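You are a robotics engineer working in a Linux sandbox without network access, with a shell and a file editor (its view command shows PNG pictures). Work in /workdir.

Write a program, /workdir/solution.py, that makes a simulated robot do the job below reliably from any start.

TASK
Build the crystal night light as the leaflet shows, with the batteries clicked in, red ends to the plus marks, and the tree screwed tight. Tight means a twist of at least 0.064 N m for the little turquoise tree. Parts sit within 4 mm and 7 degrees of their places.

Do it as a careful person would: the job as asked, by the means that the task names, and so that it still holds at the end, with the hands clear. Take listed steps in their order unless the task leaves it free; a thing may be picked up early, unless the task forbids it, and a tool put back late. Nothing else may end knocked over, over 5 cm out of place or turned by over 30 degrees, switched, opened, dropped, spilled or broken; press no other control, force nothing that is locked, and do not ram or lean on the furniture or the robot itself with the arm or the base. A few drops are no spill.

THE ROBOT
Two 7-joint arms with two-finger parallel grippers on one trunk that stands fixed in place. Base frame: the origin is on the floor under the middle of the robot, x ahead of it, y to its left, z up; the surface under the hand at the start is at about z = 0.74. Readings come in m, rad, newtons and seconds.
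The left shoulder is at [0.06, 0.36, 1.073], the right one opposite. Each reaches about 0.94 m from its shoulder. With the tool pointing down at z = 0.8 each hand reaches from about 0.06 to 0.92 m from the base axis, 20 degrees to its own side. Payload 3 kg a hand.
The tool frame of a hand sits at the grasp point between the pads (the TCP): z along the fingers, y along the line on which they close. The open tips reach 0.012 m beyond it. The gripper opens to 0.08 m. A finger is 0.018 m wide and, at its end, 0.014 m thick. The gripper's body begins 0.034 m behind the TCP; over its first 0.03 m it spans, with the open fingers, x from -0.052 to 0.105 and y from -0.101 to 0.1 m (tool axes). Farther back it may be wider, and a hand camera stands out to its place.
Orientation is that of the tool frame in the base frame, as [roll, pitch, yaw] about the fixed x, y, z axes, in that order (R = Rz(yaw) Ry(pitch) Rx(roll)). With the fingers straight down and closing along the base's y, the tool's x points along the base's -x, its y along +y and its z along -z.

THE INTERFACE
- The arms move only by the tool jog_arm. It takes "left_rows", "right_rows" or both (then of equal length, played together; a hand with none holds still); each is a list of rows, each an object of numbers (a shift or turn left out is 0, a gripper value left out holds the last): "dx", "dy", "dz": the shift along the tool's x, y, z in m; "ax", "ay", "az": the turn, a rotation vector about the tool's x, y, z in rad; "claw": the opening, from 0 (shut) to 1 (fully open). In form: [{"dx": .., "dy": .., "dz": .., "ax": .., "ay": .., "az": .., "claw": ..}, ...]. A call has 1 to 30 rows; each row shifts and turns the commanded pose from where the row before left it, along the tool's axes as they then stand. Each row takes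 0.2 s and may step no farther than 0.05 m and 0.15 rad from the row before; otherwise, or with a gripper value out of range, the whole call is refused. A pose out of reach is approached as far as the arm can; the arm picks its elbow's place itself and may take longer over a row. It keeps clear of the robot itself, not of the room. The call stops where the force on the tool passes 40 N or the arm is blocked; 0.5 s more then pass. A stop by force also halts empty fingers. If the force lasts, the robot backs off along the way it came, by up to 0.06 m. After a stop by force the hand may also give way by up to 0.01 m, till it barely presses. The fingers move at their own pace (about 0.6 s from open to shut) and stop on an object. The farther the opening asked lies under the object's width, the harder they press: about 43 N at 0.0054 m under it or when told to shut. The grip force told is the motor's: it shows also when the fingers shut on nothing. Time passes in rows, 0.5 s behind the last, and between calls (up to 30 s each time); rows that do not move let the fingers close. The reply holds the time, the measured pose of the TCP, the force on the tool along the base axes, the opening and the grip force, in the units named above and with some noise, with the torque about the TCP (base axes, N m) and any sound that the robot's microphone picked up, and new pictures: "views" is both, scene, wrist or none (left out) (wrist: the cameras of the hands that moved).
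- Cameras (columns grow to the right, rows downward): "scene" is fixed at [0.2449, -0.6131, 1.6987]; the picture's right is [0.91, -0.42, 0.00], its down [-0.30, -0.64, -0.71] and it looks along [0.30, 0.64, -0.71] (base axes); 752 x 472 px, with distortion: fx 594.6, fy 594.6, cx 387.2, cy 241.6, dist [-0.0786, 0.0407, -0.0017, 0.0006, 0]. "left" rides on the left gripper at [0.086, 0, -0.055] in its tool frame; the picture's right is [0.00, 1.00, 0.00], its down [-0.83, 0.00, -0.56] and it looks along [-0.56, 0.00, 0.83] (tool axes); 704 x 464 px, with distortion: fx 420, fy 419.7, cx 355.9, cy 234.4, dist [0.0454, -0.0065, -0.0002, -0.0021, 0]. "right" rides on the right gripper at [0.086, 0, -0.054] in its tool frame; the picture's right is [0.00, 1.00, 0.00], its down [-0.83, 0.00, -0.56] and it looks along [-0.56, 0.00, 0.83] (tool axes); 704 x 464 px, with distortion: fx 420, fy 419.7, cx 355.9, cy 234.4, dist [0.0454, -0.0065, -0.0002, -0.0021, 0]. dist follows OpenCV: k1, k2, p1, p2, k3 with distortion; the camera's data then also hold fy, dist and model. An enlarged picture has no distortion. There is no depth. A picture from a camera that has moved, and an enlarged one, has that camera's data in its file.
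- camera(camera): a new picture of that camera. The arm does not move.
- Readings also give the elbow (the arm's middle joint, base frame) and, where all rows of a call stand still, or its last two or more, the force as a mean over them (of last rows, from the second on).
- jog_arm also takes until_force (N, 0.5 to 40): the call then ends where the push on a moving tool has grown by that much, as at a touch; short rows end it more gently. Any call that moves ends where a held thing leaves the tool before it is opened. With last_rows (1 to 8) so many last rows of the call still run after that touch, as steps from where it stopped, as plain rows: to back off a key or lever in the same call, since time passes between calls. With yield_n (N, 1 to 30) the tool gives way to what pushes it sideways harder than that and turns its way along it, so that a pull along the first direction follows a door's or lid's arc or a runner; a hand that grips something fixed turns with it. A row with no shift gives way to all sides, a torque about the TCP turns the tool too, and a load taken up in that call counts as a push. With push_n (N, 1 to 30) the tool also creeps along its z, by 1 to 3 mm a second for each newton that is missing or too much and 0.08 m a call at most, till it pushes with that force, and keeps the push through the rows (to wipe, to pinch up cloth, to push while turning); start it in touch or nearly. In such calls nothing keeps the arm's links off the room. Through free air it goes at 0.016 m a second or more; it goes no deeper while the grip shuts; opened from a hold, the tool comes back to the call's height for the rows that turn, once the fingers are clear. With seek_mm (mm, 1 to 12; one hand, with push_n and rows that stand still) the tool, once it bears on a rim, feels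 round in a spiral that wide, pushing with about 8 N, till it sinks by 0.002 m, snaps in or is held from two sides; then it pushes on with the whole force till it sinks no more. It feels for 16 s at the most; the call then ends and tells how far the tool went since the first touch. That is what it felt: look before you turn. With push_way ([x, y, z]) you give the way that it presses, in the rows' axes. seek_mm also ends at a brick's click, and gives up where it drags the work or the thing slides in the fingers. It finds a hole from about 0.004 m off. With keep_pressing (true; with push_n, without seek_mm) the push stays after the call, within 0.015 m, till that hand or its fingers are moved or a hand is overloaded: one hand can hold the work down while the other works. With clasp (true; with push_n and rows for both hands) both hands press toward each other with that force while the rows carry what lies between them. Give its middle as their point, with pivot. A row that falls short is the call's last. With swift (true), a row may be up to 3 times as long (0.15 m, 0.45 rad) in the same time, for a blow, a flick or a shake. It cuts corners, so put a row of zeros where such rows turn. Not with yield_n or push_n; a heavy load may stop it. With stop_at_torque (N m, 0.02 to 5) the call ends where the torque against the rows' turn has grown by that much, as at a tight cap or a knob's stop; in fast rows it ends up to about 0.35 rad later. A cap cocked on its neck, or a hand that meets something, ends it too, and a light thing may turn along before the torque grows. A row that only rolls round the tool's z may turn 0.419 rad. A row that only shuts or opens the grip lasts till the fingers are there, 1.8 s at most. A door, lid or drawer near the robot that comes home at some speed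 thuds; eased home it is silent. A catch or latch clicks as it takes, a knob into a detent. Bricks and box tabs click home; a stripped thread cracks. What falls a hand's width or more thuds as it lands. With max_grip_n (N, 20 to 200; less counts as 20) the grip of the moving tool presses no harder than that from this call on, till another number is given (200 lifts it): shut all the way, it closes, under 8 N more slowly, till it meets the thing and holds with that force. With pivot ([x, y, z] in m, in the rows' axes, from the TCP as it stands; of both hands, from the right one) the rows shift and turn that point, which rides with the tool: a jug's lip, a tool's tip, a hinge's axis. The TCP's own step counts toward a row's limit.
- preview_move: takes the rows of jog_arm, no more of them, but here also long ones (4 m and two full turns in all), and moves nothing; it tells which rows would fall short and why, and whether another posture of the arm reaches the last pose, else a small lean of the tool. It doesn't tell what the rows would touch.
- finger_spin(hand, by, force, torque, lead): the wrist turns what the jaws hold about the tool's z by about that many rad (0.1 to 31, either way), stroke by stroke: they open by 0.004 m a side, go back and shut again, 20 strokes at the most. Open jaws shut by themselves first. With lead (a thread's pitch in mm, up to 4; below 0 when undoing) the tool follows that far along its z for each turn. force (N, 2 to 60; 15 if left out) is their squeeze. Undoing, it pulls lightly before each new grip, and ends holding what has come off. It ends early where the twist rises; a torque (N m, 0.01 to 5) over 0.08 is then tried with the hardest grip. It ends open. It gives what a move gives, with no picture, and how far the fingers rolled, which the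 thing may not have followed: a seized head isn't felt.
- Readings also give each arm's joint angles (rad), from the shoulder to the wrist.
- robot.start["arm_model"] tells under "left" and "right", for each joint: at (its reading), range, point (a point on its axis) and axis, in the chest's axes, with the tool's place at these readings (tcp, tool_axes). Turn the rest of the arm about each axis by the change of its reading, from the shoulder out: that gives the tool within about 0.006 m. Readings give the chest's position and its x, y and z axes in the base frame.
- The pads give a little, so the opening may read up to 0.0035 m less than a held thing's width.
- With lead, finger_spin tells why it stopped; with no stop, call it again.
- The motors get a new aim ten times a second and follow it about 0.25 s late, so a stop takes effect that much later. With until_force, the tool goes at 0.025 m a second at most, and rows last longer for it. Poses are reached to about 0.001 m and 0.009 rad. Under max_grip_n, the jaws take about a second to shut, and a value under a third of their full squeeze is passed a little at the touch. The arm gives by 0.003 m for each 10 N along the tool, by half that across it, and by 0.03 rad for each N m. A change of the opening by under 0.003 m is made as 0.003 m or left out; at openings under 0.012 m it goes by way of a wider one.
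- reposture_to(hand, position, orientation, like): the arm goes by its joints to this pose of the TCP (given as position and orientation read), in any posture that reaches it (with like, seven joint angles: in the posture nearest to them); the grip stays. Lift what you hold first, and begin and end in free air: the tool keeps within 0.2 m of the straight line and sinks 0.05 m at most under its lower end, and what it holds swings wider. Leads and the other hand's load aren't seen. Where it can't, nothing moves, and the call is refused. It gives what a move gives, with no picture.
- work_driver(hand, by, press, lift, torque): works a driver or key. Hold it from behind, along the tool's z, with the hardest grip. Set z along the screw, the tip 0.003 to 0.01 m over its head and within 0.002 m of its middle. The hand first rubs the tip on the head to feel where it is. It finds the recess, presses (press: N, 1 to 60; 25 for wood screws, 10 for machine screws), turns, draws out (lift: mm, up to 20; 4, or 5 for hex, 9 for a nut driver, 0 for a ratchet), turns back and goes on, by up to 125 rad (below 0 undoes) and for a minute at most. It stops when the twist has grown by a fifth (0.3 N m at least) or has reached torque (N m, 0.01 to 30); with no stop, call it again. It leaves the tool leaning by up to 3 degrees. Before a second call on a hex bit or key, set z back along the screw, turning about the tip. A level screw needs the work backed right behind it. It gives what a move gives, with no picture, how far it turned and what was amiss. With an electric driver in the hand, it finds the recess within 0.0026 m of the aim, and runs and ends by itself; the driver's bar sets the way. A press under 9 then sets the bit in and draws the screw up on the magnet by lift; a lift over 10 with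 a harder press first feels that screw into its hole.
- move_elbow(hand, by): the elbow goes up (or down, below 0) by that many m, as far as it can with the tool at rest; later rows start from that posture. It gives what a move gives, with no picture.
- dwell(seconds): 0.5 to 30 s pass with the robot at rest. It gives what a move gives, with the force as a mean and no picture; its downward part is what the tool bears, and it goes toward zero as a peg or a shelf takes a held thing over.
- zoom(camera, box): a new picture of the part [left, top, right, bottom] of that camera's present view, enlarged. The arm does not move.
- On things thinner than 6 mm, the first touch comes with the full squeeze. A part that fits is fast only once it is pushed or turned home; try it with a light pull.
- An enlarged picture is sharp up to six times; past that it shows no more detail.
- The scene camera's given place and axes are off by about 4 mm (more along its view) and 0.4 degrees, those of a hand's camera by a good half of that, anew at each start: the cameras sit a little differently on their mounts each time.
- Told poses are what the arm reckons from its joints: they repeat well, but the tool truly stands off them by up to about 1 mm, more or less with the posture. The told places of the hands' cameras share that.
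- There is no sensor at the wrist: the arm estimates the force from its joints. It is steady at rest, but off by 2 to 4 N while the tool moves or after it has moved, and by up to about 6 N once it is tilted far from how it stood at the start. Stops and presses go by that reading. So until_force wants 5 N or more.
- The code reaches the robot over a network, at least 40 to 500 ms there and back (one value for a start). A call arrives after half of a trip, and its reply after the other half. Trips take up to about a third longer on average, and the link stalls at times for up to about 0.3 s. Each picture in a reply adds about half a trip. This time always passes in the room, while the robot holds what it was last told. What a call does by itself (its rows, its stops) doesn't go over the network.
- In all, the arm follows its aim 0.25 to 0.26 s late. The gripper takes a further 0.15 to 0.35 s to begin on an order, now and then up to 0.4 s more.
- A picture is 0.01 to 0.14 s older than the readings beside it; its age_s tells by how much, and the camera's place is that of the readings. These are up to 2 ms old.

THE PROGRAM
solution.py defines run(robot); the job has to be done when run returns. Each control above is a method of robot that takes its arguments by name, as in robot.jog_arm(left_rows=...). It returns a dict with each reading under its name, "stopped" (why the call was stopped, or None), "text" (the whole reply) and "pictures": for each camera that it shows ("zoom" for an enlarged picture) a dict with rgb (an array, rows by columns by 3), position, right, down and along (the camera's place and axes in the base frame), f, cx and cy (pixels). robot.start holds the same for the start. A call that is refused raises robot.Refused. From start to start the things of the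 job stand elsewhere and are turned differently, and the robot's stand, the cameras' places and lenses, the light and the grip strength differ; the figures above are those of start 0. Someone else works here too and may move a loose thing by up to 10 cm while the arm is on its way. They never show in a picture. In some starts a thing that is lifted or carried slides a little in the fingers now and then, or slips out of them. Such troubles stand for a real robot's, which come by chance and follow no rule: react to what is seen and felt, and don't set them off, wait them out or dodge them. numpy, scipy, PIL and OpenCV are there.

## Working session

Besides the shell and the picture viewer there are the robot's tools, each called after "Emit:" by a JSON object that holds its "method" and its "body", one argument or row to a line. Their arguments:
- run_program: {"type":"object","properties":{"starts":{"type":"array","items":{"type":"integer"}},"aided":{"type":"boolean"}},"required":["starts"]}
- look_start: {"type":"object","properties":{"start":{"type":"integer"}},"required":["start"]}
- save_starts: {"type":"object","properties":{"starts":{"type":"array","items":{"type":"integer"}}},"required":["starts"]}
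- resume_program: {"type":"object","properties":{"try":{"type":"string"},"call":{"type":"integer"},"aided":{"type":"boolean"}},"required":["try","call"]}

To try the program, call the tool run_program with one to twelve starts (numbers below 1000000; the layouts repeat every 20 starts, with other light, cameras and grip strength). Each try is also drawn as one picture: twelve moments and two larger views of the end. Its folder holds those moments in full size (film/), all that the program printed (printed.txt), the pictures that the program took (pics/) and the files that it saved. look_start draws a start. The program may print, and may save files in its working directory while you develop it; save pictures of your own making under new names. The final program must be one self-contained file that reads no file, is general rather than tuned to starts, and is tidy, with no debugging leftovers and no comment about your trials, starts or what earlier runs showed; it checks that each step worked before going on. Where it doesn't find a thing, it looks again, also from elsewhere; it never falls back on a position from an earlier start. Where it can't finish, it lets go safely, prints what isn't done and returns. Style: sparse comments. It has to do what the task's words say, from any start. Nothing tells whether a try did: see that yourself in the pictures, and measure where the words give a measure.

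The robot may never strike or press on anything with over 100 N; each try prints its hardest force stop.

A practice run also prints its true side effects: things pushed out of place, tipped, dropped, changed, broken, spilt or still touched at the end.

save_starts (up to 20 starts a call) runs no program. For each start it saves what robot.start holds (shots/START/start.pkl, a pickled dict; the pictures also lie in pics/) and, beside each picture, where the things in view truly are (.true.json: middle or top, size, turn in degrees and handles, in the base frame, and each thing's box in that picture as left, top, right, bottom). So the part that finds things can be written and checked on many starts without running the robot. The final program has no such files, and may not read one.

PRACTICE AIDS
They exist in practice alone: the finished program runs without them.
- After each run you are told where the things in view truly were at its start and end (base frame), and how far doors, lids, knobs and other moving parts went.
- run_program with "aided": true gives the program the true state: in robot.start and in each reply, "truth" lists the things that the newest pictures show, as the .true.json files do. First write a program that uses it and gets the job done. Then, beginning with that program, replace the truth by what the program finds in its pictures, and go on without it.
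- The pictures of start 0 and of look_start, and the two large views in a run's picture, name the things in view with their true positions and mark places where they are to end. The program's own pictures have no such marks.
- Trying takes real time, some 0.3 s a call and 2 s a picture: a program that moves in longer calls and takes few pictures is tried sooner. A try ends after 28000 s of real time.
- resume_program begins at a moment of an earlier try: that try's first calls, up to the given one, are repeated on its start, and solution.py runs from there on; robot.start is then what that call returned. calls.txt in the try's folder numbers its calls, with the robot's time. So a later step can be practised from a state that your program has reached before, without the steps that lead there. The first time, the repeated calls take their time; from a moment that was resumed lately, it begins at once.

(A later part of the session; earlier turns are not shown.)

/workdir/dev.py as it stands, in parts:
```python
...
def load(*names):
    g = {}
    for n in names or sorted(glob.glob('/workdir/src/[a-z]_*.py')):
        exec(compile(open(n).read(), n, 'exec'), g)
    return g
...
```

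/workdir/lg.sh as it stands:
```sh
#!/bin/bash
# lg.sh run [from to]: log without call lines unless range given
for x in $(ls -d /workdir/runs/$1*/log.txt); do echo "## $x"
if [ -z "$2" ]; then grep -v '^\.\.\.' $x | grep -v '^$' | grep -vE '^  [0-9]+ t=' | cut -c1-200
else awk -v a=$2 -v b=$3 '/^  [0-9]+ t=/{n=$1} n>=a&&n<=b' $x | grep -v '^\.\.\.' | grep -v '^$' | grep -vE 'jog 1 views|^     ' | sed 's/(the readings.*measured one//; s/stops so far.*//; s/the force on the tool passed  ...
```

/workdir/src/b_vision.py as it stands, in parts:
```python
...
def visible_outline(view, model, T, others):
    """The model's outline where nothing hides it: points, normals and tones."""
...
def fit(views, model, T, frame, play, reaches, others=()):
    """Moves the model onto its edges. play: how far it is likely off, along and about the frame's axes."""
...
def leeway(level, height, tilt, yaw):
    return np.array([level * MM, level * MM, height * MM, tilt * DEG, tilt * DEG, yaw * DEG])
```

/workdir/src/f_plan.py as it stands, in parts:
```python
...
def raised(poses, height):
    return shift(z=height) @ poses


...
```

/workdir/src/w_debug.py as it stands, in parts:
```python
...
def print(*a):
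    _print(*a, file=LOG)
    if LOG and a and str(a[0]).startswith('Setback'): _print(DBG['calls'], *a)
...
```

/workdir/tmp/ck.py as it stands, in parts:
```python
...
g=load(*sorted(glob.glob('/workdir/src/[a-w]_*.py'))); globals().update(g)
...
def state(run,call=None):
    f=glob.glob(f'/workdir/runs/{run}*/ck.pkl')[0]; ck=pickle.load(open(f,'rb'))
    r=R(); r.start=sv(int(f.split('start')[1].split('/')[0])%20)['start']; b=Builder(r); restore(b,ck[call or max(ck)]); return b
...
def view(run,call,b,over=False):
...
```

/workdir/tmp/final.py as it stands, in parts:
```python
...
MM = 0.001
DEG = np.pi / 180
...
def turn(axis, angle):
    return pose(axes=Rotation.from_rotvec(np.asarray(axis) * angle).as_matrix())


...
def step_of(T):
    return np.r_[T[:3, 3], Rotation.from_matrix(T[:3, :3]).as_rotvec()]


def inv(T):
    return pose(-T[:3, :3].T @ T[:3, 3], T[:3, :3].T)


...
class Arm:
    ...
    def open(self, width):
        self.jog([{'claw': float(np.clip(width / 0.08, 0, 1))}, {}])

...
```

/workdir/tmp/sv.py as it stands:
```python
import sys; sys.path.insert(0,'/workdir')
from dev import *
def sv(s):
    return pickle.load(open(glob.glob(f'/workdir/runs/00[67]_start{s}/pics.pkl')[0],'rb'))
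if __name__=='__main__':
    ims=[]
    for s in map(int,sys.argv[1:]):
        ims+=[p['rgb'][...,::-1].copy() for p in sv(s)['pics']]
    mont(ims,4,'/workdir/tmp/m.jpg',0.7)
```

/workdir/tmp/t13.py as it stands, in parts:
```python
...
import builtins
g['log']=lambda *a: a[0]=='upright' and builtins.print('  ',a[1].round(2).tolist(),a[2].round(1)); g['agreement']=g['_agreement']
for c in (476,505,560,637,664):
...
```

```bash
cd /workdir && W=230 ./lg.sh 031_start46 138 181 | grep -v "^     " | sed 's/ F=\[/ [/; s/  */ /g; s/ q=.*//' | cut -c1-150; ls runs/031_start46/ov_1[4-8]*
```

```text
## /workdir/runs/031_start46/log.txt
 138 t=263.6 jog L1 views=wrist p=[388.6 270.5 813.2] [2.3 0.5 0. ] w=30.2 g=0 
[138] inspect battery False [0.59] [ 0.2 -0.76 0. 0. -0. -0.22]
 139 t=265.7 jog L6 p=[387.8 270.2 780.2] [0.7 0.8 0.7] w=30.2 g=0 ELBOW=54 room=155
 140 t=266.7 jog L1 views=wrist p=[387.6 270. 780.4] [0.5 0.8 0.8] w=30.2 g=0 
[140] inspect battery False [0.7] [-0.03 0.03 0. 0. -0. -0.14]
 141 t=268.4 jog L4 until=9 p=[388.6 269.2 769.3] [ 1.9 -0.6 3.1] w=30.2 g=0 
 142 t=270.6 jog L7 until=9 p=[388.4 270. 753.9] [-0.4 0.8 1.6] w=30.2 g=0 
 143 t=272.3 jog L3 max_g=60 p=[388.3 270. 753.9] [-0.4 0.8 1.6] w=13.4 g=27 
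 144 t=273.8 jog L4 p=[388.4 270.1 768.2] [ 1.5 -0.9 -0.1] w=13.4 g=27 
 145 t=274.9 jog L2 p=[388.4 270. 792.9] [ 1.3 -0.7 -0.3] w=13.4 g=27 ELBOW=39 room=147
 146 t=275.9 jog L1 views=wrist p=[388.5 270.1 792.8] [ 1.2 -0.6 -0.2] w=13.4 g=27 
[146] load battery 0.82 [ 1.9 0.06 5.16 -0.03 25.9 0.1 ] (0.006, np.float64(0.4537856055185257))
 147 t=278.7 rep L0 p=[437.9 228.2 853. ] [-0.4 -1. -0.4] w=13.4 g=26
 148 t=280.5 rep L0 p=[498.5 177.6 821.4] [ 0.3 -1.1 2. ] w=13.4 g=27
 149 t=281.4 jog L1 views=wrist p=[498.2 177.6 821.2] [ 0.2 -1.4 2.1] w=13.4 g=27 
[149] load battery 0.76 [ 0.38 0. -0.17 -0.01 0.74 -0.05] 
[149] carrier 0.89 [ 0.79 -1.7 0. 0. 0. -0.03]
[149] marks base [0.87 0. 0. 0. ]
 150 t=283.0 jog L3 p=[499. 175.7 802.7] [-0.3 1. 0.5] w=13.4 g=27 
 151 t=283.9 jog L1 views=wrist p=[498.9 175.6 802.7] [-0.1 0.9 0.6] w=13.4 g=27 
[151] load battery 0.77 [ 0.7 -0.03 -0.41 0.02 0.1 0.12] 
[151] carrier 0.9 [-0.18 0.13 0. 0. 0. -0.07]
[151] marks base [0.65 0. 0. 0. ]
 152 t=285.4 jog L3 until=7 p=[499.1 174.7 799.9] [0. 1.7 0.7] w=13.4 g=27 
 153 t=286.9 jog L3 until=7 p=[499.4 175.3 796.9] [-0.3 1.4 0.2] w=13.4 g=27 
 154 t=290.3 jog L12 until=7 p=[499.7 174.8 784.3] [ 0.7 -0.6 1.5] w=13.4 g=28 row 12: touch 
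[154] height [ 0.41 -0.08 1.4 ]
 155 t=293.5 jog L12 push_=14 p=[500.5 174.1 781.2] [ 1.9 -2.9 11.8] w=13.4 g=26 
 156 t=296.6 jog L12 push_=20 p=[500.5 174.2 780.9] [-1.1 -0.5 18.6] w=13.4 g=27 
 157 t=299.7 jog L12 push_=26 p=[500.4 174.2 780.8] [-2.9 -2.3 26.3] w=13.4 g=27 
[157] height [ 1.11 -0.68 -2.1 ]
 158 t=301.8 jog L2 p=[501.1 174.8 781.1] [-1.3 1. 1.7] w=18.4 g=0 
 159 t=303.5 jog L5 p=[499. 180.9 790.7] [ 0. -1.1 0.8] w=18.4 g=0 
 160 t=305.0 jog L4 p=[498.2 189.1 839.4] [1.6 0.5 0. ] w=18.4 g=0 ELBOW=51 room=128
 161 t=306.8 jog L3 max_g=40 p=[498.2 189. 839.3] [1.5 0.5 0.1] w=0.0 g=19 
 162 t=308.1 jog L3 p=[500. 176.3 807.9] [0.8 1.4 1.9] w=0.0 g=19 
 163 t=311.6 jog L12 until=7 p=[500.9 176.1 796. ] [-0.5 0.7 1.7] w=0.0 g=19 row 12: touch 
 164 t=314.7 jog L12 push_=22 p=[502.1 176.6 795.7] [-1.1 2.8 22.2] w=0.0 g=19 
[164] top 3.109913486235276
 165 t=315.7 jog L6 p=[502. 177.1 795.7] [-0.8 2.1 7. ] w=1.4 g=0 row 2: LIMIT 40 N 
 166 t=316.6 jog L1 p=[500.9 176.1 807.6] [ 0.8 -0.3 -0.2] w=0.0 g=0 
 167 t=319.8 jog L12 until=7 p=[501.2 176.4 796.1] [0.1 0.6 1.3] w=0.0 g=0 row 12: touch 
 168 t=322.9 jog L12 push_=30 p=[501.9 176.6 795.4] [-3.6 2. 29.7] w=0.2 g=0 
[168] top 2.784978567565713
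 169 t=323.9 jog L6 p=[502.1 177.6 795.7] [0.1 0.7 2.3] w=0.0 g=0 row 2: LIMIT 40 N 
 170 t=324.8 jog L1 p=[504.5 169.1 807.4] [0.4 1.6 1.3] w=0.0 g=0 
 171 t=327.7 jog L12 until=7 p=[505.2 169.3 799.2] [1.8 1. 1.5] w=0.0 g=0 row 11: touch 
 172 t=330.8 jog L12 push_=30 p=[505.9 169.6 798.6] [-0.9 2. 31. ] w=0.0 g=0 
[172] top 5.9885592270113
 173 t=332.8 jog L6 p=[504.3 168.9 806.6] [ 0.5 0.5 -1. ] w=0.0 g=0 
 174 t=333.9 jog L2 p=[497. 182.9 808. ] [ 1.8 -1.6 0.8] w=0.0 g=0 
 175 t=337.3 jog L12 until=7 p=[497.3 183.5 792.8] [-0.8 0.3 3. ] w=0.0 g=0 row 12: touch 
 176 t=340.5 jog L12 push_=30 p=[498.7 184.5 792. ] [-0.6 3. 27.7] w=1.3 g=3 
[176] top -0.4314666642625822
 177 t=342.4 jog L6 p=[497. 183.8 800.8] [ 1.1 0.1 -0.2] w=0.0 g=0 
 178 t=343.8 jog L3 p=[496.8 183.1 844. ] [ 2.5 -0.2 0.5] w=0.0 g=0 ELBOW=43 room=124
 179 t=345.5 jog L2 p=[496.9 183.2 843.9] [ 2.5 -0.2 0.5] w=40.0 g=0 
 180 t=346.4 jog L1 views=wrist p=[496.9 183.2 843.9] [ 2.5 -0.2 0.5] w=40.0 g=0 
[180] seated battery 0.37 [ 1.69 -2.92 -0. 4.91 -8.71 3.42]
Setback: the battery is not in its place
 181 t=348.5 rep L0 p=[500.3 129.5 921.9] [2.2 0.7 0.2] w=40.0 g=0
runs/031_start46/ov_140_30.jpg
runs/031_start46/ov_146_31.jpg
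runs/031_start46/ov_149_32.jpg
runs/031_start46/ov_151_33.jpg
runs/031_start46/ov_180_34.jpg
```

```bash
cd /workdir && python - <<'E'
import cv2,glob,numpy as np
fs=sorted(glob.glob('/workdir/runs/031_start46/ov_1[4-8]*'))
ims=[cv2.resize(cv2.imread(f)[164:464,230:480],None,fx=1.3,fy=1.3,interpolation=cv2.INTER_CUBIC) for f in fs]
cv2.imwrite('/workdir/tmp/m.png',np.hstack(ims))
E
```

```text
(no output)
```

View /workdir/tmp/m.png

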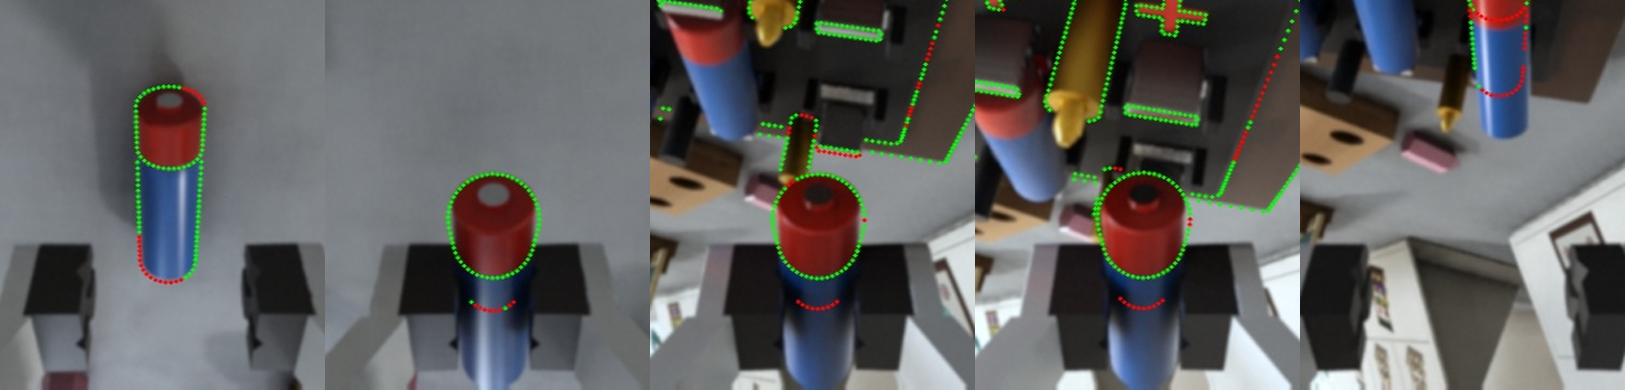

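```bash
cd /workdir/tmp && cat > t14.py <<'E'
"""all hypotheses for load measurements whose first one is weak"""
from ck import *
import builtins
A=g['_agreement']; N=0
play = np.array([3 * MM, 0.5 * MM, 1.5 * MM, 0.5 * DEG, 4 * DEG, 1.5 * DEG])
for run in sys.argv[1:]:
  for d in sorted(glob.glob(f'/workdir/runs/{run}*/')):
    name=d.split('/')[-2]; txt=open(d+'log.txt').read()
    if ' jog R' in txt and name[:3]=='025': continue
    for m in re.finditer(r'^\[(\d+)\] load (\w+) ([\d.]+) \[(.*?)\](.*)',txt,re.M):
        c=int(m[1]); N+=1
        if not m[5].strip() and np.abs(np.array(m[4].split(),float)).max()<2.5: continue
        if ' jog R' in [l for l in txt.split('\n') if l.startswith(f'  {c} t=')][0]: continue
        b=state(name,c-1); v=view(name,c,b); tool=v.tool; load=b.load; res=[]
        wanted=len(visible_outline(v,load.kind.shapes,tool@load.T,())[0])
        for sag, swing in product((0, 6 * MM, 12 * MM), np.array((0, -12, 12, -26, 26)) * DEG):
            T = fit([v], load.kind.shapes, raised(tool @ turn(Y, swing) @ load.T, -sag), tool, play, (6, 3, 1.5, 0.8, 0.6))
            res.append((A([v], load.kind.shapes, T, MM, wanted=wanted), step_of(inv(tool)@T@inv(load.T))/leeway(1,1,1,1)))
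        k=np.argmax([r[0] for r in res]); f=lambda r: f'{r[0]:.2f}({r[1][0]:.0f},{r[1][2]:.0f},{r[1][4]:.0f})'
        if res[k][0]>res[0][0]+0.05 or np.abs(res[0][1]).max()>4: builtins.print(name[2:].replace('_start','/'),c,m[2][:3],wanted,f(res[0]),f(res[k]),end=' | ')
builtins.print(N)
E
(python t14.py 029 026 030 > o1.txt & python t14.py 031 025 > o2.txt; wait); cat o1.txt o2.txt
```

```text
9/40 217 cov 318 0.96(0,5,-1) 0.96(0,5,-1) | 9/41 224 cry 22 0.74(0,-0,-0) 0.79(4,0,-11) | 9/45 364 cry 28 0.64(-0,0,-0) 0.86(-2,2,9) | 6/27 399 tre 170 0.75(0,1,1) 0.86(-0,5,5) | 0/40 589 cry 27 0.88(1,-0,11) 0.89(-1,1,12) | 0/40 680 cas 1215 0.64(0,1,0) 0.90(0,6,0) | 258
1/46 146 bat 63 0.71(-2,2,-2) 0.82(2,5,26) | 1/50 139 boa 358 0.69(1,2,-6) 0.91(-0,6,-0) | 1/51 230 cry 23 0.75(0,-0,-0) 0.84(3,-0,-9) | 5/27 150 boa 380 0.70(1,2,-1) 0.88(1,5,3) | 5/27 179 cov 315 0.93(-1,5,-0) 0.93(-1,5,-0) | 5/37 398 cas 899 0.72(0,1,1) 0.96(0,5,0) | 382
```

```bash
cd /workdir; ls; wc -l src/*
```

```text
dev.py
lg.sh
mk.py
mkfinal.py
mont.py
pics
runs
shots
sm.py
solution.py
src
start0
sub.py
tmp
  140 src/a_geom.py
  221 src/b_vision.py
  177 src/c_parts.py
  214 src/d_arm.py
  241 src/e_scene.py
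  220 src/f_plan.py
  602 src/g_build.py
   90 src/w_debug.py
 1905 total
```

```bash
cd /workdir; cat src/g_build.py
```

```text
# ---------------------------------------------------------------- the job

# Heights over the seat in mm: where a part arrives, where it can first touch, and from where on it may sit tight.
# Then the forces that press it home, and how far the fingers open to leave it.
Fitting = namedtuple('Fitting', 'over entry snug pushes slack')
FITTINGS = {
    BATTERY: Fitting(38, 12, 7.5, (14, 20, 26), 0), BOARD: Fitting(35, 7, 2.5, (12,), 12),
    COVER: Fitting(60, 26, 2.5, (12,), 12), CRYSTAL: Fitting(42, 8, 4, (12,), 10),
    TREE: Fitting(45, 10, 6.5, (5,), 12), CASE: Fitting(150, 50, 3, (8,), 12),
}
STEPS = [BATTERY] * 3 + [BOARD, COVER] + [CRYSTAL] * 4 + [TREE, CASE]
SLIGHT_LEANS = (0, -10, 10, -20, 20)
STEEP_LEANS = (-55, -48, -40, -32, -24, 24, 32, 40, 48, 55)
OUTLOOK = (0.19, 0.34, 0.5, 6)
STROKE = 1.6
HELP = 3.5
MOST_MOVES, MOST_SETBACKS = 60, 14


def camera_over(x, y, z, pitch):
    """The tool pose for a camera at this place, looking down and so many degrees ahead."""
    return shift(x, y, z) @ turn(Y, (34.2 - pitch) * DEG) @ DOWN @ pose(-CAMERA[:3, 3])


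class Builder:
    def __init__(self, robot):
        self.robot = robot
        self.scene = Scene()
        left, right = Arm(robot, 'left'), Arm(robot, 'right')
        self.main, self.helper = Planner(left, right, self.scene), Planner(right, left, self.scene)
        self.planner, self.arm = self.main, left
        self.load = None
        self.load_width = 0.0
        self.aim = self.arm.q
        self.hover = 0.0
        self.clearings = 0

    # ---- moving and looking

    def carried(self):
        return Thing(self.load.kind, self.arm.T @ self.load.T)

    def travel(self, q):
        self.aim, self.hover = q, 0.0
        for stop in self.planner.route(q, self.load):
            self.arm.swing(stop)
            self.check_grip()
        self.hover = self.arm.T[2, 3]

    def use(self, planner):
        """Hands the work over to this planner's arm."""
        if planner is not self.planner:
            self.travel(self.arm.parked)
            self.planner, self.arm, self.hover = planner, planner.arm, 0.0
        if not self.arm.calibrated:
            self.calibrate(self.overview([(0.13, 0.5, 0.42, 10)]))

    def visit(self, tools):
        """Goes to the first of these poses that can be had with room to spare."""
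        tools, boxes = np.array(tools), self.planner.obstacles()
        q, cost = self.planner.postures(tools, tools, boxes)
        good = (cost < 4) & (self.planner.hand_room(tools, self.arm.width, boxes) > 15 * MM)
        if self.load:
            good &= self.planner.load_room(tools, self.load, boxes) > 20 * MM
        if good.any():
            self.travel(q[np.argmax(good)])
        return good.any()

    def overview(self, stations):
        scene, views = self.scene, []
        corner = np.array([scene.front, scene.left, scene.table])
        for ahead, aside, height, pitch in stations:
            if self.visit([camera_over(*corner + (ahead + d, -aside, height), pitch - 150 * min(d, 0))
                           for d in (0, 0.04, -0.04, -0.08, -0.12)]):
                view = self.arm.look(screens([self.carried()]) if self.load else [])
                pixels = view.project(grid(range(50, 400, 8), range(-600, -30, 8), [0]) + corner)
                pixels = pixels[view.frames(pixels) & pick_pixels(view.clear, pixels)]
                grey = np.median(pick_pixels(view.rgb, pixels), 0)
                view.balance(grey)
                self.arm.grey = self.arm.grey * grey / grey.mean()
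                views.append(view)
        return views

    def survey(self, elsewhere=0):
        stations = np.array([(0.13, 0.24, 0.48, 12), (0.3, 0.2, 0.48, 18), (0.27, 0.52, 0.48, 12), (0.13, 0.58, 0.48, 12)])
        stations += np.array([(0, 0, 0, 0), (0.06, 0.07, -0.06, -8), (-0.03, -0.04, 0.05, 0)])[elsewhere % 3]
        if abs(self.arm.T[1, 3] - self.scene.left) > 0.4:
            stations = stations[::-1]
        views = self.overview(stations)
        self.scene.update(views, self.load)
        return views

    def close_view(self, distance, yaw, lean):
        """A view of the base or its cover from about this distance and direction, if the arm can go there."""
        aims = [pose(self.scene.carrier.middle) @ turn(Z, yaw * k * DEG) @ turn(Y, lean * k * DEG) @ DOWN
                @ pose(-CAMERA[:3, 3] - (distance + d) * CAMERA[:3, 2]) for d in (0, 0.06) for k in (1, 0.7, 0.4)]
        return [self.arm.look()] if self.visit(aims) else []

    def calibrate(self, far_views):
        """Finds how the camera truly sits on the hand, from views of the base or its cover."""
        base, views = self.scene.carrier, list(far_views)
        shapes = base.kind.shapes
        for station in ((0.17, 0, -22), (0.15, 70, 0), (0.15, -70, 0), (0.24, 0, 20)):
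            views += self.close_view(*station)
        play = np.r_[leeway(2.5, 3, 0.3, 0.3), leeway(4, 0, 0, 3)]
        others = self.scene.screens(base)

        def placed(a):
            for view in views:
                view.T = view.tool @ CAMERA @ nudge(a[:6] * play[:6])
            return base.T @ nudge(a[6:] * play[6:])

        def errors(a):
            T = placed(a)
            return np.concatenate([misfit(view, edges, T)[edges.found] for view, edges in sets])

        amount = np.zeros(12)
        for reach in np.array((7, 5, 3, 2, 1.2, 0.8)) * MM:
            T = placed(amount)
            sets = [(view, find_edges(view, shapes, T, reach, others)) for view in views]
            amount = settle(errors, amount, reach)
        T = placed(amount)
        close = [agreement([view], shapes, T, 0.8 * MM, others) for view in views[len(far_views):]]
        log('calibration', amount * play / MM, np.array(close))
        if sum(share > 0.45 for share in close) < max(len(close) - 1, 2):
            raise Trouble(f'the views of the {base.kind.name} disagree')
        self.arm.mount, self.arm.calibrated = CAMERA @ nudge(amount[:6] * play[:6]), True
        self.scene.move_carrier(T)

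    def prepare(self, elsewhere):
        self.helper.arm.swing(self.helper.arm.parked)
        self.scene.find_borders(self.overview([(0.17, 0.18, 0.47, 0), (0.3, 0.16, 0.47, 15)]))
        views = self.survey(elsewhere)
        if not self.scene.carrier:
            raise Trouble('the base is not seen')
        self.calibrate(views)
        self.scene.fixed, self.scene.loose = [], []
        self.scene.update(views)
        self.scene.find_borders(views)

    def inspect(self, views, thing, anew=False):
        """Corrects a loose thing's pose from close views; anew, also which way round it lies."""
        kind, others, propped = thing.kind, self.scene.screens(thing), self.scene.propped(thing)
        T = (best_twin if anew else refine)(views, kind, thing.T, propped, others, (1.5, 0.8, 0.6))
        share = agreement(views, kind.shapes, T, 0.5 * MM, others)
        log('inspect', kind.name, propped, np.array([share]), change(thing, T))
        if share < 0.35:
            thing.merit = 0
            raise Trouble(f'the {kind.name} is not where it was')
        thing.T = T

    def glance(self):
        """Looks whether everything is still in its place, and surveys the table if not."""
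        scene = self.scene
        views = self.overview([OUTLOOK])
        things = [scene.carrier] + scene.loose + [thing for thing in scene.fitted if thing.kind is CRYSTAL]
        DBG['gone'] = []
        changed = not views or any(thing.merit and scene.gone(views, thing) for thing in things)
        log('glance', changed, *[g for g in DBG['gone'] if changed or float(g[4:8]) < 0.45 or int(g[9:]) > 2])
        if changed:
            self.survey()

    def check_carrier(self, view, slack, least):
        carrier = self.scene.carrier
        others = self.scene.screens(carrier) + (screens([self.carried()]) if self.load else [])
        T = fit([view], carrier.kind.shapes, carrier.T, carrier.T, leeway(slack, 0, 0, slack),
                (2 * slack, slack, 1, 0.6), others)
        share = agreement([view], carrier.kind.shapes, T, MM, others)
        log('carrier', round(share, 2), change(carrier, T))
        if share < least or wrong_way_round(view, Thing(carrier.kind, T), others):
            raise Trouble(f'the {carrier.kind.name} is not where it was')
        self.scene.move_carrier(T)

    def check_crystals(self):
        """A crystal that leans in its socket counts as loose again."""
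        scene = self.scene
        for view in self.close_view(0.26, 0, 30):
            self.check_carrier(view, 3, 0.4)
            for thing in [thing for thing in scene.fitted if thing.kind is CRYSTAL]:
                others = scene.screens(thing)
                poses = [fit([view], CRYSTAL.shapes, thing.T @ tilt, thing.T, leeway(0.7, 0.5, 6, 10), (5, 3, 1.5, 1), others)
                         for tilt in [pose()] + [turn(axis, 14 * DEG) for axis in unit(ring(1, 0, n=6))]]
                shares = [agreement([view], CRYSTAL.shapes, T, MM, others) for T in poses]
                T = poses[np.argmax(np.add(shares, [0.15 * (lean_of(T) < 6 * DEG) for T in poses]))]
                log('upright', np.array(shares), step_of(inv(thing.T) @ T) / leeway(1, 1, 1, 1))
                if lean_of(T) > 6 * DEG and max(shares) > 0.5:
                    scene.fitted.remove(thing)
                    scene.loose.append(Thing(CRYSTAL, T))

    def slipped(self):
        return self.load and self.arm.width < self.load_width - 6 * MM

    def check_grip(self):
        if self.slipped():
            name, self.load = self.load.kind.name, None
            raise Trouble(f'the {name} slipped out of the fingers')

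    def measure_load(self, view):
        """Measures how the thing lies in the fingers, also after a slide. Tells whether it is seen there."""
        self.check_grip()
        load, tool = self.load, self.arm.T
        play = np.array([3 * MM, 0.5 * MM, 1.5 * MM, 0.5 * DEG, 4 * DEG, 1.5 * DEG])
        wanted = len(visible_outline(view, load.kind.shapes, tool @ load.T, ())[0])
        best, share = None, 0
        for sag, swing in product((0, 6 * MM, 12 * MM), np.array((0, -12, 12, -26, 26)) * DEG):
            start = raised(tool @ turn(Y, swing) @ load.T, -sag)
            T = fit([view], load.kind.shapes, start, tool, play, (6, 3, 1.5, 0.8, 0.6))
            found = agreement([view], load.kind.shapes, T, MM, wanted=wanted)
            if found > share + 0.08:
                best, share = T, found
            if share > 0.75:
                break
        log('load', load.kind.name, round(share, 2), step_of(inv(tool) @ (tool @ load.T if best is None else best) @ inv(load.T)) / leeway(1, 1, 1, 1), (sag, swing) if sag or swing else '')
        if share > 0.4:
            load.T = inv(tool) @ best
        return share > 0.4

    def check_load(self, view):
        if not self.measure_load(view) or wrong_way_round(view, self.carried()):
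            raise Misfit(f'the {self.load.kind.name} is not in the fingers as it was taken')

    # ---- what to move where

    def to_do(self):
        done = [thing.kind.name for thing in self.scene.fitted + [self.scene.carrier] if thing]
        return [kind for k, kind in enumerate(STEPS) if done.count(kind.name) <= STEPS[:k].count(kind)]

    def due(self):
        return next(iter(self.to_do()), None)

    def seats(self, kind):
        """The free seats for this kind, on the base or the cover."""
        if kind is BATTERY:
            seats = [along((0, y * MM, BATTERY_SEAT * MM), X) @ turn(Z, roll * DEG) for y in BAYS for roll in (0, -10, 10)]
        elif kind is CRYSTAL:
            seats = [T for x, y in SOCKETS for T in spun(flat(np.array((x, y, COVER_TOP - SOCKET_DEPTH)) * MM, np.pi / 2), 6)]
        else:
            height, order = {BOARD: (BOARD_SEAT, 1), COVER: (PLINTH, 4), TREE: (BOSS_TOP, 24), CASE: (0, 4)}[kind]
            seats = spun(shift(z=height * MM), order)
        seats = [self.scene.carrier.T @ T for T in seats]
        free = [T for T in seats if all(apart(T, other.T) > 10 * MM for other in self.scene.fitted if other.kind is kind)]
        return free[:3] if kind is BATTERY and len(free) == len(seats) else free

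    def to_seat(self, thing):
        fitting, lying = FITTINGS[thing.kind], lean_of(thing.T) > 0.5
        special = {TREE: (), CRYSTAL: (-24, -32, -40)} if lying else {TREE: (0,)}
        leans = special.get(thing.kind, SLIGHT_LEANS)
        return Errand(self.seats(thing.kind), fitting.over * MM, leans, fitting.slack * MM, STROKE * (thing.kind is TREE))

    def to_table(self, thing):
        """Errands that leave the thing in a roomy place, standing rather than lying."""
        for rest in thing.kind.rests:
            middle = carry(rest, thing.kind.middle) * (1, 1, 0)
            radius = np.linalg.norm((carry(rest, thing.kind.skin) - middle)[:, :2], axis=1).max()
            goals = [T @ pose(-middle) @ rest for spot in self.main.free_spots(thing, radius) for T in spun(pose(spot), 12)]
            tipping = abs(lean_of(rest) - lean_of(thing.T)) > 0.5
            yield Errand(goals, 45 * MM, STEEP_LEANS if tipping else SLIGHT_LEANS + (-32, 32), 12 * MM)

    def best_plan(self, moves):
        """The cheapest plan for any of these things and errands. The helper steps in only where that pays."""
        plans = [plan for move in moves if (plan := self.main.plan(*move))]
        if all(plan.cost > HELP + 2 for plan in plans):
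            plans += [plan._replace(cost=plan.cost + HELP) for move in moves if (plan := self.helper.plan(*move))]
        return min(plans, key=lambda plan: plan.cost, default=None)

    def handy(self, thing):
        """Whether the job could go on with the thing lying like this."""
        self.scene.loose.append(thing)
        if thing.kind is self.due():
            better = [errand for errand, rest in zip(self.to_table(thing), thing.kind.rests)
                      if lean_of(rest) < lean_of(thing.T) - 0.5]
            moves = [(thing, errand) for errand in [self.to_seat(thing), *better]]
        else:
            moves = [(part, errand) for part in self.scene.of(self.due())
                     for errand in [self.to_seat(part), *self.to_table(part)]]
        possible = any(planner.plan(*move) for planner in (self.main, self.helper) for move in moves)
        self.scene.loose.remove(thing)
        return possible

    def aside(self, things):
        """A plan that moves one of these things to a roomy place."""
        rounds = zip(*[[(thing, errand) for errand in self.to_table(thing)] for thing in things])
        return next(filter(None, map(self.best_plan, rounds)), None)

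    def clear_lamp(self):
        """A plan for a part that would be hard to get at once the lamp stands tall beside it."""
        scene, lamp = self.scene, self.scene.lamp()
        for thing in scene.of(TREE) + scene.of(CRYSTAL):
            if thing.merit and apart(pose(thing.middle), lamp.T) < 0.19:
                scene.fixed.append(lamp)
                later = self.aside([thing])
                scene.fixed.remove(lamp)
                now = (not later or later.cost > 7) and self.aside([thing])
                if now and (not later or later.cost > now.cost + 2):
                    return now
        return None

    def choose(self, kind):
        """A plan for the part that is due, or else for one that is in the way."""
        def for_itself():
            return self.best_plan([(thing, self.to_seat(thing)) for thing in wanted]) or self.aside(wanted)

        if kind is COVER and self.clearings < 3 and (plan := self.clear_lamp()):
            self.clearings += 1
            return plan
        wanted = [thing for thing in self.scene.of(kind) if thing.merit]
        if not wanted:
            raise Trouble(f'no {kind.name} is seen')
        plan = for_itself()
        neighbours = [other for other in self.scene.loose if other.kind.holds and other.merit and other not in wanted]
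        neighbours.sort(key=lambda other: min(box.gap(thing.middle) for thing in wanted for box in other.boxes()))
        for other in [] if plan else neighbours[:4]:
            self.scene.loose.remove(other)
            freed = for_itself()
            self.scene.loose.append(other)
            plan = freed and self.aside([other])
            if plan:
                break
        plan = plan or next((sweep for planner in (self.main, self.helper) for thing in wanted
                             if (sweep := planner.sweep(thing))), None)
        if not plan:
            raise Trouble(f'the hands cannot get at the {kind.name}')
        return plan

    # ---- handling

    def take(self, plan):
        self.use(plan.planner)
        arm, thing = self.arm, plan.thing
        for attempt in range(3):
            log('== take', thing.kind.name + '_R' * (arm.hand == 'right'), round(plan.cost, 1), thing.middle / MM, 'lean', round(180 - lean_of(thing.T @ plan.grasp) / DEG), plan.width, plan.opening)
            self.travel(plan.posture)
            arm.open(plan.opening)
            views, expected = [arm.look()], thing.T
            self.inspect(views, thing, anew=attempt == 0)
            if apart(thing.T, expected) < 2.5 * MM and angle_between(thing.T, expected) < 4 * DEG:
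                break
            plan = self.planner.plan(thing, plan.errand)
            if not plan:
                raise Trouble(f'the hand cannot get at the {thing.kind.name}')
        else:
            raise Trouble(f'the {thing.kind.name} does not keep its place')
        arm.reach(backed(thing.T @ plan.grasp, 27 * MM), stride=6 * MM)
        self.inspect(views + [arm.look()], thing)
        grasp = thing.T @ plan.grasp
        arm.glide(backed(grasp, 16 * MM), 3 * MM, until_force=9)
        arm.glide(grasp, 2.5 * MM, until_force=9)
        if apart(arm.T, grasp) > 2.5 * MM:
            raise Trouble(f'the fingers did not get down to the {thing.kind.name}')
        arm.shut(thing.kind.squeeze)
        if not -5.5 * MM < arm.width - plan.width < 3 * MM:
            arm.open(plan.opening)
            raise Trouble(f'the fingers missed the {thing.kind.name}')
        held = inv(arm.T) @ thing.T
        held[1, 3] -= carry(held, plan.grasp[:3, 3])[1]
        self.load, self.load_width = Thing(thing.kind, held), arm.width
        self.scene.loose.remove(thing)
        arm.glide(raised(arm.T, 15 * MM), 4 * MM)
        self.check_grip()
        arm.reach(raised(arm.T, 25 * MM), 3 * MM)
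        self.check_load(arm.look())

    def sweep(self, plan):
        self.use(plan.planner)
        arm, thing = self.arm, plan.thing
        log('== sweep', thing.kind.name, round(plan.cost, 1), thing.middle / MM, plan.stroke / MM)
        self.travel(plan.posture)
        expected = thing.middle
        self.inspect([arm.look()], thing)
        start = pose(thing.middle - expected) @ plan.tool
        arm.shut(20)
        arm.reach(backed(start, 27 * MM), stride=6 * MM, until_force=9)
        arm.glide(start, 2.5 * MM, until_force=7)
        if apart(arm.T, start) > 4 * MM:
            raise Trouble(f'the fingers did not get down beside the {thing.kind.name}')
        arm.glide(pose(plan.stroke) @ arm.T, 2 * MM, until_force=6)
        arm.glide(pose(-3 * MM * unit(plan.stroke)) @ arm.T)
        self.back_off()
        self.use(self.main)
        self.survey()

    def let_go(self, slack):
        arm = self.arm
        arm.open(arm.width + max(slack, 4.5 * MM))
        thing, self.load = self.carried(), None
        clear = backed(arm.T, HOVER)
        arm.glide(backed(arm.T, 20 * MM), 4 * MM)
        arm.reach(clear, 3 * MM)
        return thing

    def set_down(self, goal):
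        arm = self.arm
        self.measure_load(arm.look())
        home = goal @ inv(self.load.T)
        arm.reach(raised(home, 30 * MM), 3 * MM, stride=5 * MM, until_force=12)
        arm.glide(raised(home, -3 * MM), 1.2 * MM, until_force=6)
        self.check_grip()
        thing = self.let_go(12 * MM)
        thing.T = goal
        self.scene.loose.append(thing)
        self.inspect([arm.look()], thing)

    def line_up(self, place):
        """Brings the load right over its place on the carrier, by sight of both. Tells the tool's pose there."""
        arm, scene, fitting = self.arm, self.scene, FITTINGS[self.load.kind]
        for height, slack, least in ((fitting.over, 3, 0.4), (fitting.entry + 8, 1, 0.2)):
            for _ in range(3):
                held = self.load.T
                arm.reach(raised(scene.carrier.T @ place @ inv(held), height * MM), stride=8 * MM)
                view = arm.look()
                self.check_load(view)
                self.check_carrier(view, slack, least)
                home = scene.carrier.T @ place @ inv(self.load.T)
                fits = self.planner.hand_room(home[None], arm.width, self.planner.obstacles())[0] > -2 * MM
                steady = angle_between(held, self.load.T) < 4 * DEG
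                if steady or not fits:
                    break
            if not (steady and fits):
                raise Misfit(f'the {self.load.kind.name} lies badly in the fingers')
        return home

    def insert(self, home):
        """Lowers the load by feel and presses it home. Tells whether it went in."""
        arm, fitting = self.arm, FITTINGS[self.load.kind]
        arm.snapped = False
        for height in (fitting.entry + 5, fitting.entry + 2, -1.5):
            if not arm.glide(raised(home, height * MM), 1.3 * MM, until_force=7):
                break
        log('height', (arm.T[:3, 3] - home[:3, 3]) / MM)
        self.check_grip()
        if arm.T[2, 3] - home[2, 3] > (fitting.entry + 4) * MM:
            return False
        if arm.T[2, 3] - home[2, 3] > fitting.snug * MM:
            arm.push(fitting.pushes[0], seek_mm=3)
        for force in fitting.pushes:
            if arm.snapped or arm.T[2, 3] - home[2, 3] > fitting.snug * MM:
                break
            arm.push(force)
        log('height', (arm.T[:3, 3] - home[:3, 3]) / MM)
        self.check_grip()
        return -4 * MM < arm.T[2, 3] - home[2, 3] < fitting.snug * MM

    def click_in(self, battery):
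        """Presses the battery down with shut fingers. Tells whether it snapped in or lies as low as it should."""
        arm, axis = self.arm, battery.T[:3, 2]
        axes = arm.T[:3, :3]
        way = unit(axes[:, 2] - axis * (axis @ axes[:, 2]))
        standoff = 7.16 * MM + np.abs(way @ axes) @ (9 * MM, 14 * MM, TIP)
        arm.shut(40)
        for offset, force in ((0, 22), (0, 30), (-8 * MM, 30), (8 * MM, 30)):
            top = pose(battery.middle + offset * axis - standoff * way, axes)
            arm.reach(raised(top, 15 * MM))
            arm.glide(top, 1.3 * MM, until_force=7)
            arm.push(force)
            proud = (top[:3, 3] - arm.T[:3, 3]) @ way
            log('top', proud / MM)
            arm.glide(raised(arm.T, 20 * MM), 4 * MM)
            if arm.snapped or proud < 1.5 * MM:
                break
        arm.reach(raised(top, 50 * MM), 3 * MM)
        arm.open(0.04)
        return arm.snapped or proud < 1.5 * MM

    def screw_tight(self, seat):
        """Turns the tree, stroke by stroke, until the twist rises at the end of its thread."""
        arm = self.arm
        start = flat(carry(seat, (0, 0, 60.3 * MM)), yaw_of(arm.T @ DOWN)) @ DOWN
        log('upright', step_of(inv(arm.T) @ start) / leeway(1, 1, 1, 1))
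        if apart(arm.T, start) > 2 * MM or angle_between(arm.T, start) > 1.5 * DEG:
            arm.open(arm.width + 12 * MM)
            arm.reach(start, stride=2 * MM, until_force=9)
        rolled = arm.spin(STROKE)
        while not arm.stopped and rolled < 36:
            arm.reach(raised(start, arm.T[2, 3] - start[2, 3]))
            rolled += max(arm.spin(STROKE), 0.5)
        log('rolled', rolled, arm.stopped)
        if rolled < 10 or 'twist' not in (arm.stopped or ''):
            for _ in range(int(min(rolled, 19) / STROKE) + 2):
                arm.open(0.062)
                arm.reach(raised(start, arm.T[2, 3] - start[2, 3]) @ turn(Z, STROKE))
                arm.spin(-STROKE)
            self.let_go(12 * MM)
            raise Trouble('the tree did not screw down')

    def install(self, seat):
        kind, scene = self.load.kind, self.scene
        place = inv(scene.carrier.T) @ seat
        if not any(self.insert(self.line_up(place)) for _ in range(3)):
            raise Misfit(f'the {kind.name} does not go in')
        seat = scene.carrier.T @ place
        if kind is TREE:
            self.screw_tight(seat)
        thing = self.let_go(FITTINGS[kind].slack * MM)
        thing.T = seat
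        scene.loose.append(thing)
        if kind is BATTERY and not (self.arm.snapped or self.click_in(thing)):
            raise Trouble('the battery did not click in')
        view, others = self.arm.look(), scene.screens(thing)
        T = refine([view], kind, seat, False, others, (1.5, 0.8, 0.6))
        share = agreement([view], kind.shapes, T, MM, others)
        log('seated', kind.name, round(share, 2), change(thing, T))
        if share < 0.4 or apart(T, seat) > 4 * MM or wrong_way_round(view, thing, others):
            raise Trouble(f'the {kind.name} is not in its place')
        scene.loose.remove(thing)
        if kind is COVER:
            thing, scene.carrier = scene.carrier, Thing(SET_COVER, T)
        scene.fitted.append(thing)

    def deliver(self, installing=True):
        """Installs the load if it is due and the hand fits there; else sets it on the table."""
        thing = self.carried()
        straight = thing.kind is not TREE or lean_of(self.load.T) > 165 * DEG
        if installing and thing.kind is self.due() and straight:
            for seat, posture in self.planner.deliveries(self.load, self.to_seat(thing)):
                self.travel(posture)
                return self.install(seat)
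        for errand in self.to_table(thing):
            ways = self.planner.deliveries(self.load, errand)
            if ways:
                goal, posture = next((way for way in ways[::2] if self.handy(Thing(thing.kind, way[0]))), ways[-1])
                self.travel(posture)
                return self.set_down(goal)
        raise Trouble(f'there is no place for the {thing.kind.name}')

    # ---- the whole job

    def back_off(self):
        """Draws the hand out of whatever it was doing, up to the height at which it arrived."""
        arm = self.arm
        depth = self.hover - arm.T[2, 3]
        if depth > 5 * MM:
            arm.glide((raised if self.load else backed)(arm.T, depth), 6 * MM)

    def recover(self, trouble, attempt):
        self.back_off()
        if self.slipped():
            self.load = None
        elif isinstance(trouble, Stuck):
            self.planner.shunned.append(self.aim)
        if self.load and isinstance(trouble, Misfit):
            self.deliver(installing=False)
        if self.main.arm.calibrated:
            self.use(self.planner if self.load else self.main)
            self.survey(attempt)
            report(self)

    def build(self):
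        trouble, setbacks = None, 0
        for _ in range(MOST_MOVES):
            try:
                if trouble:
                    self.recover(trouble, setbacks)
                    trouble = None
                if not self.main.arm.calibrated:
                    self.prepare(setbacks)
                    report(self)
                if not self.due():
                    return
                if not self.load:
                    self.use(self.main)
                    self.glance()
                    if self.due() in (TREE, CASE):
                        self.check_crystals()
                    plan = self.choose(self.due())
                    if isinstance(plan, Sweep):
                        self.sweep(plan)
                        continue
                    self.take(plan)
                self.deliver()
            except (Trouble, self.robot.Refused) as error:
                print('Setback:', error)
                trouble, setbacks = error, setbacks + 1
                if setbacks > MOST_SETBACKS:
                    return

    def empty_hand(self):
        if self.load:
            self.deliver(installing=False)

    def lower_load(self):
        """The last way to let go: straight down, by feel."""
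        if self.load:
            gap = carry(self.carried().T, self.load.kind.skin)[:, 2].min() - self.scene.table
            self.arm.glide(raised(self.arm.T, -gap - 3 * MM), 3 * MM, until_force=6)
            self.let_go(12 * MM)

    def withdraw(self):
        if self.main.arm.calibrated:
            self.use(self.main)
            self.overview([OUTLOOK])

    def wind_up(self):
        """Sets down what is still in the fingers, takes the hands away and says what is left to do."""
        for step in (self.back_off, self.empty_hand, self.lower_load, self.back_off, self.withdraw):
            try:
                step()
            except (Trouble, self.robot.Refused) as error:
                print('Setback:', error)
        left = ', '.join(kind.name for kind in self.to_do())
        print(f'Not done; still to be fitted: {left}.' if left else 'The night light is built.')
```

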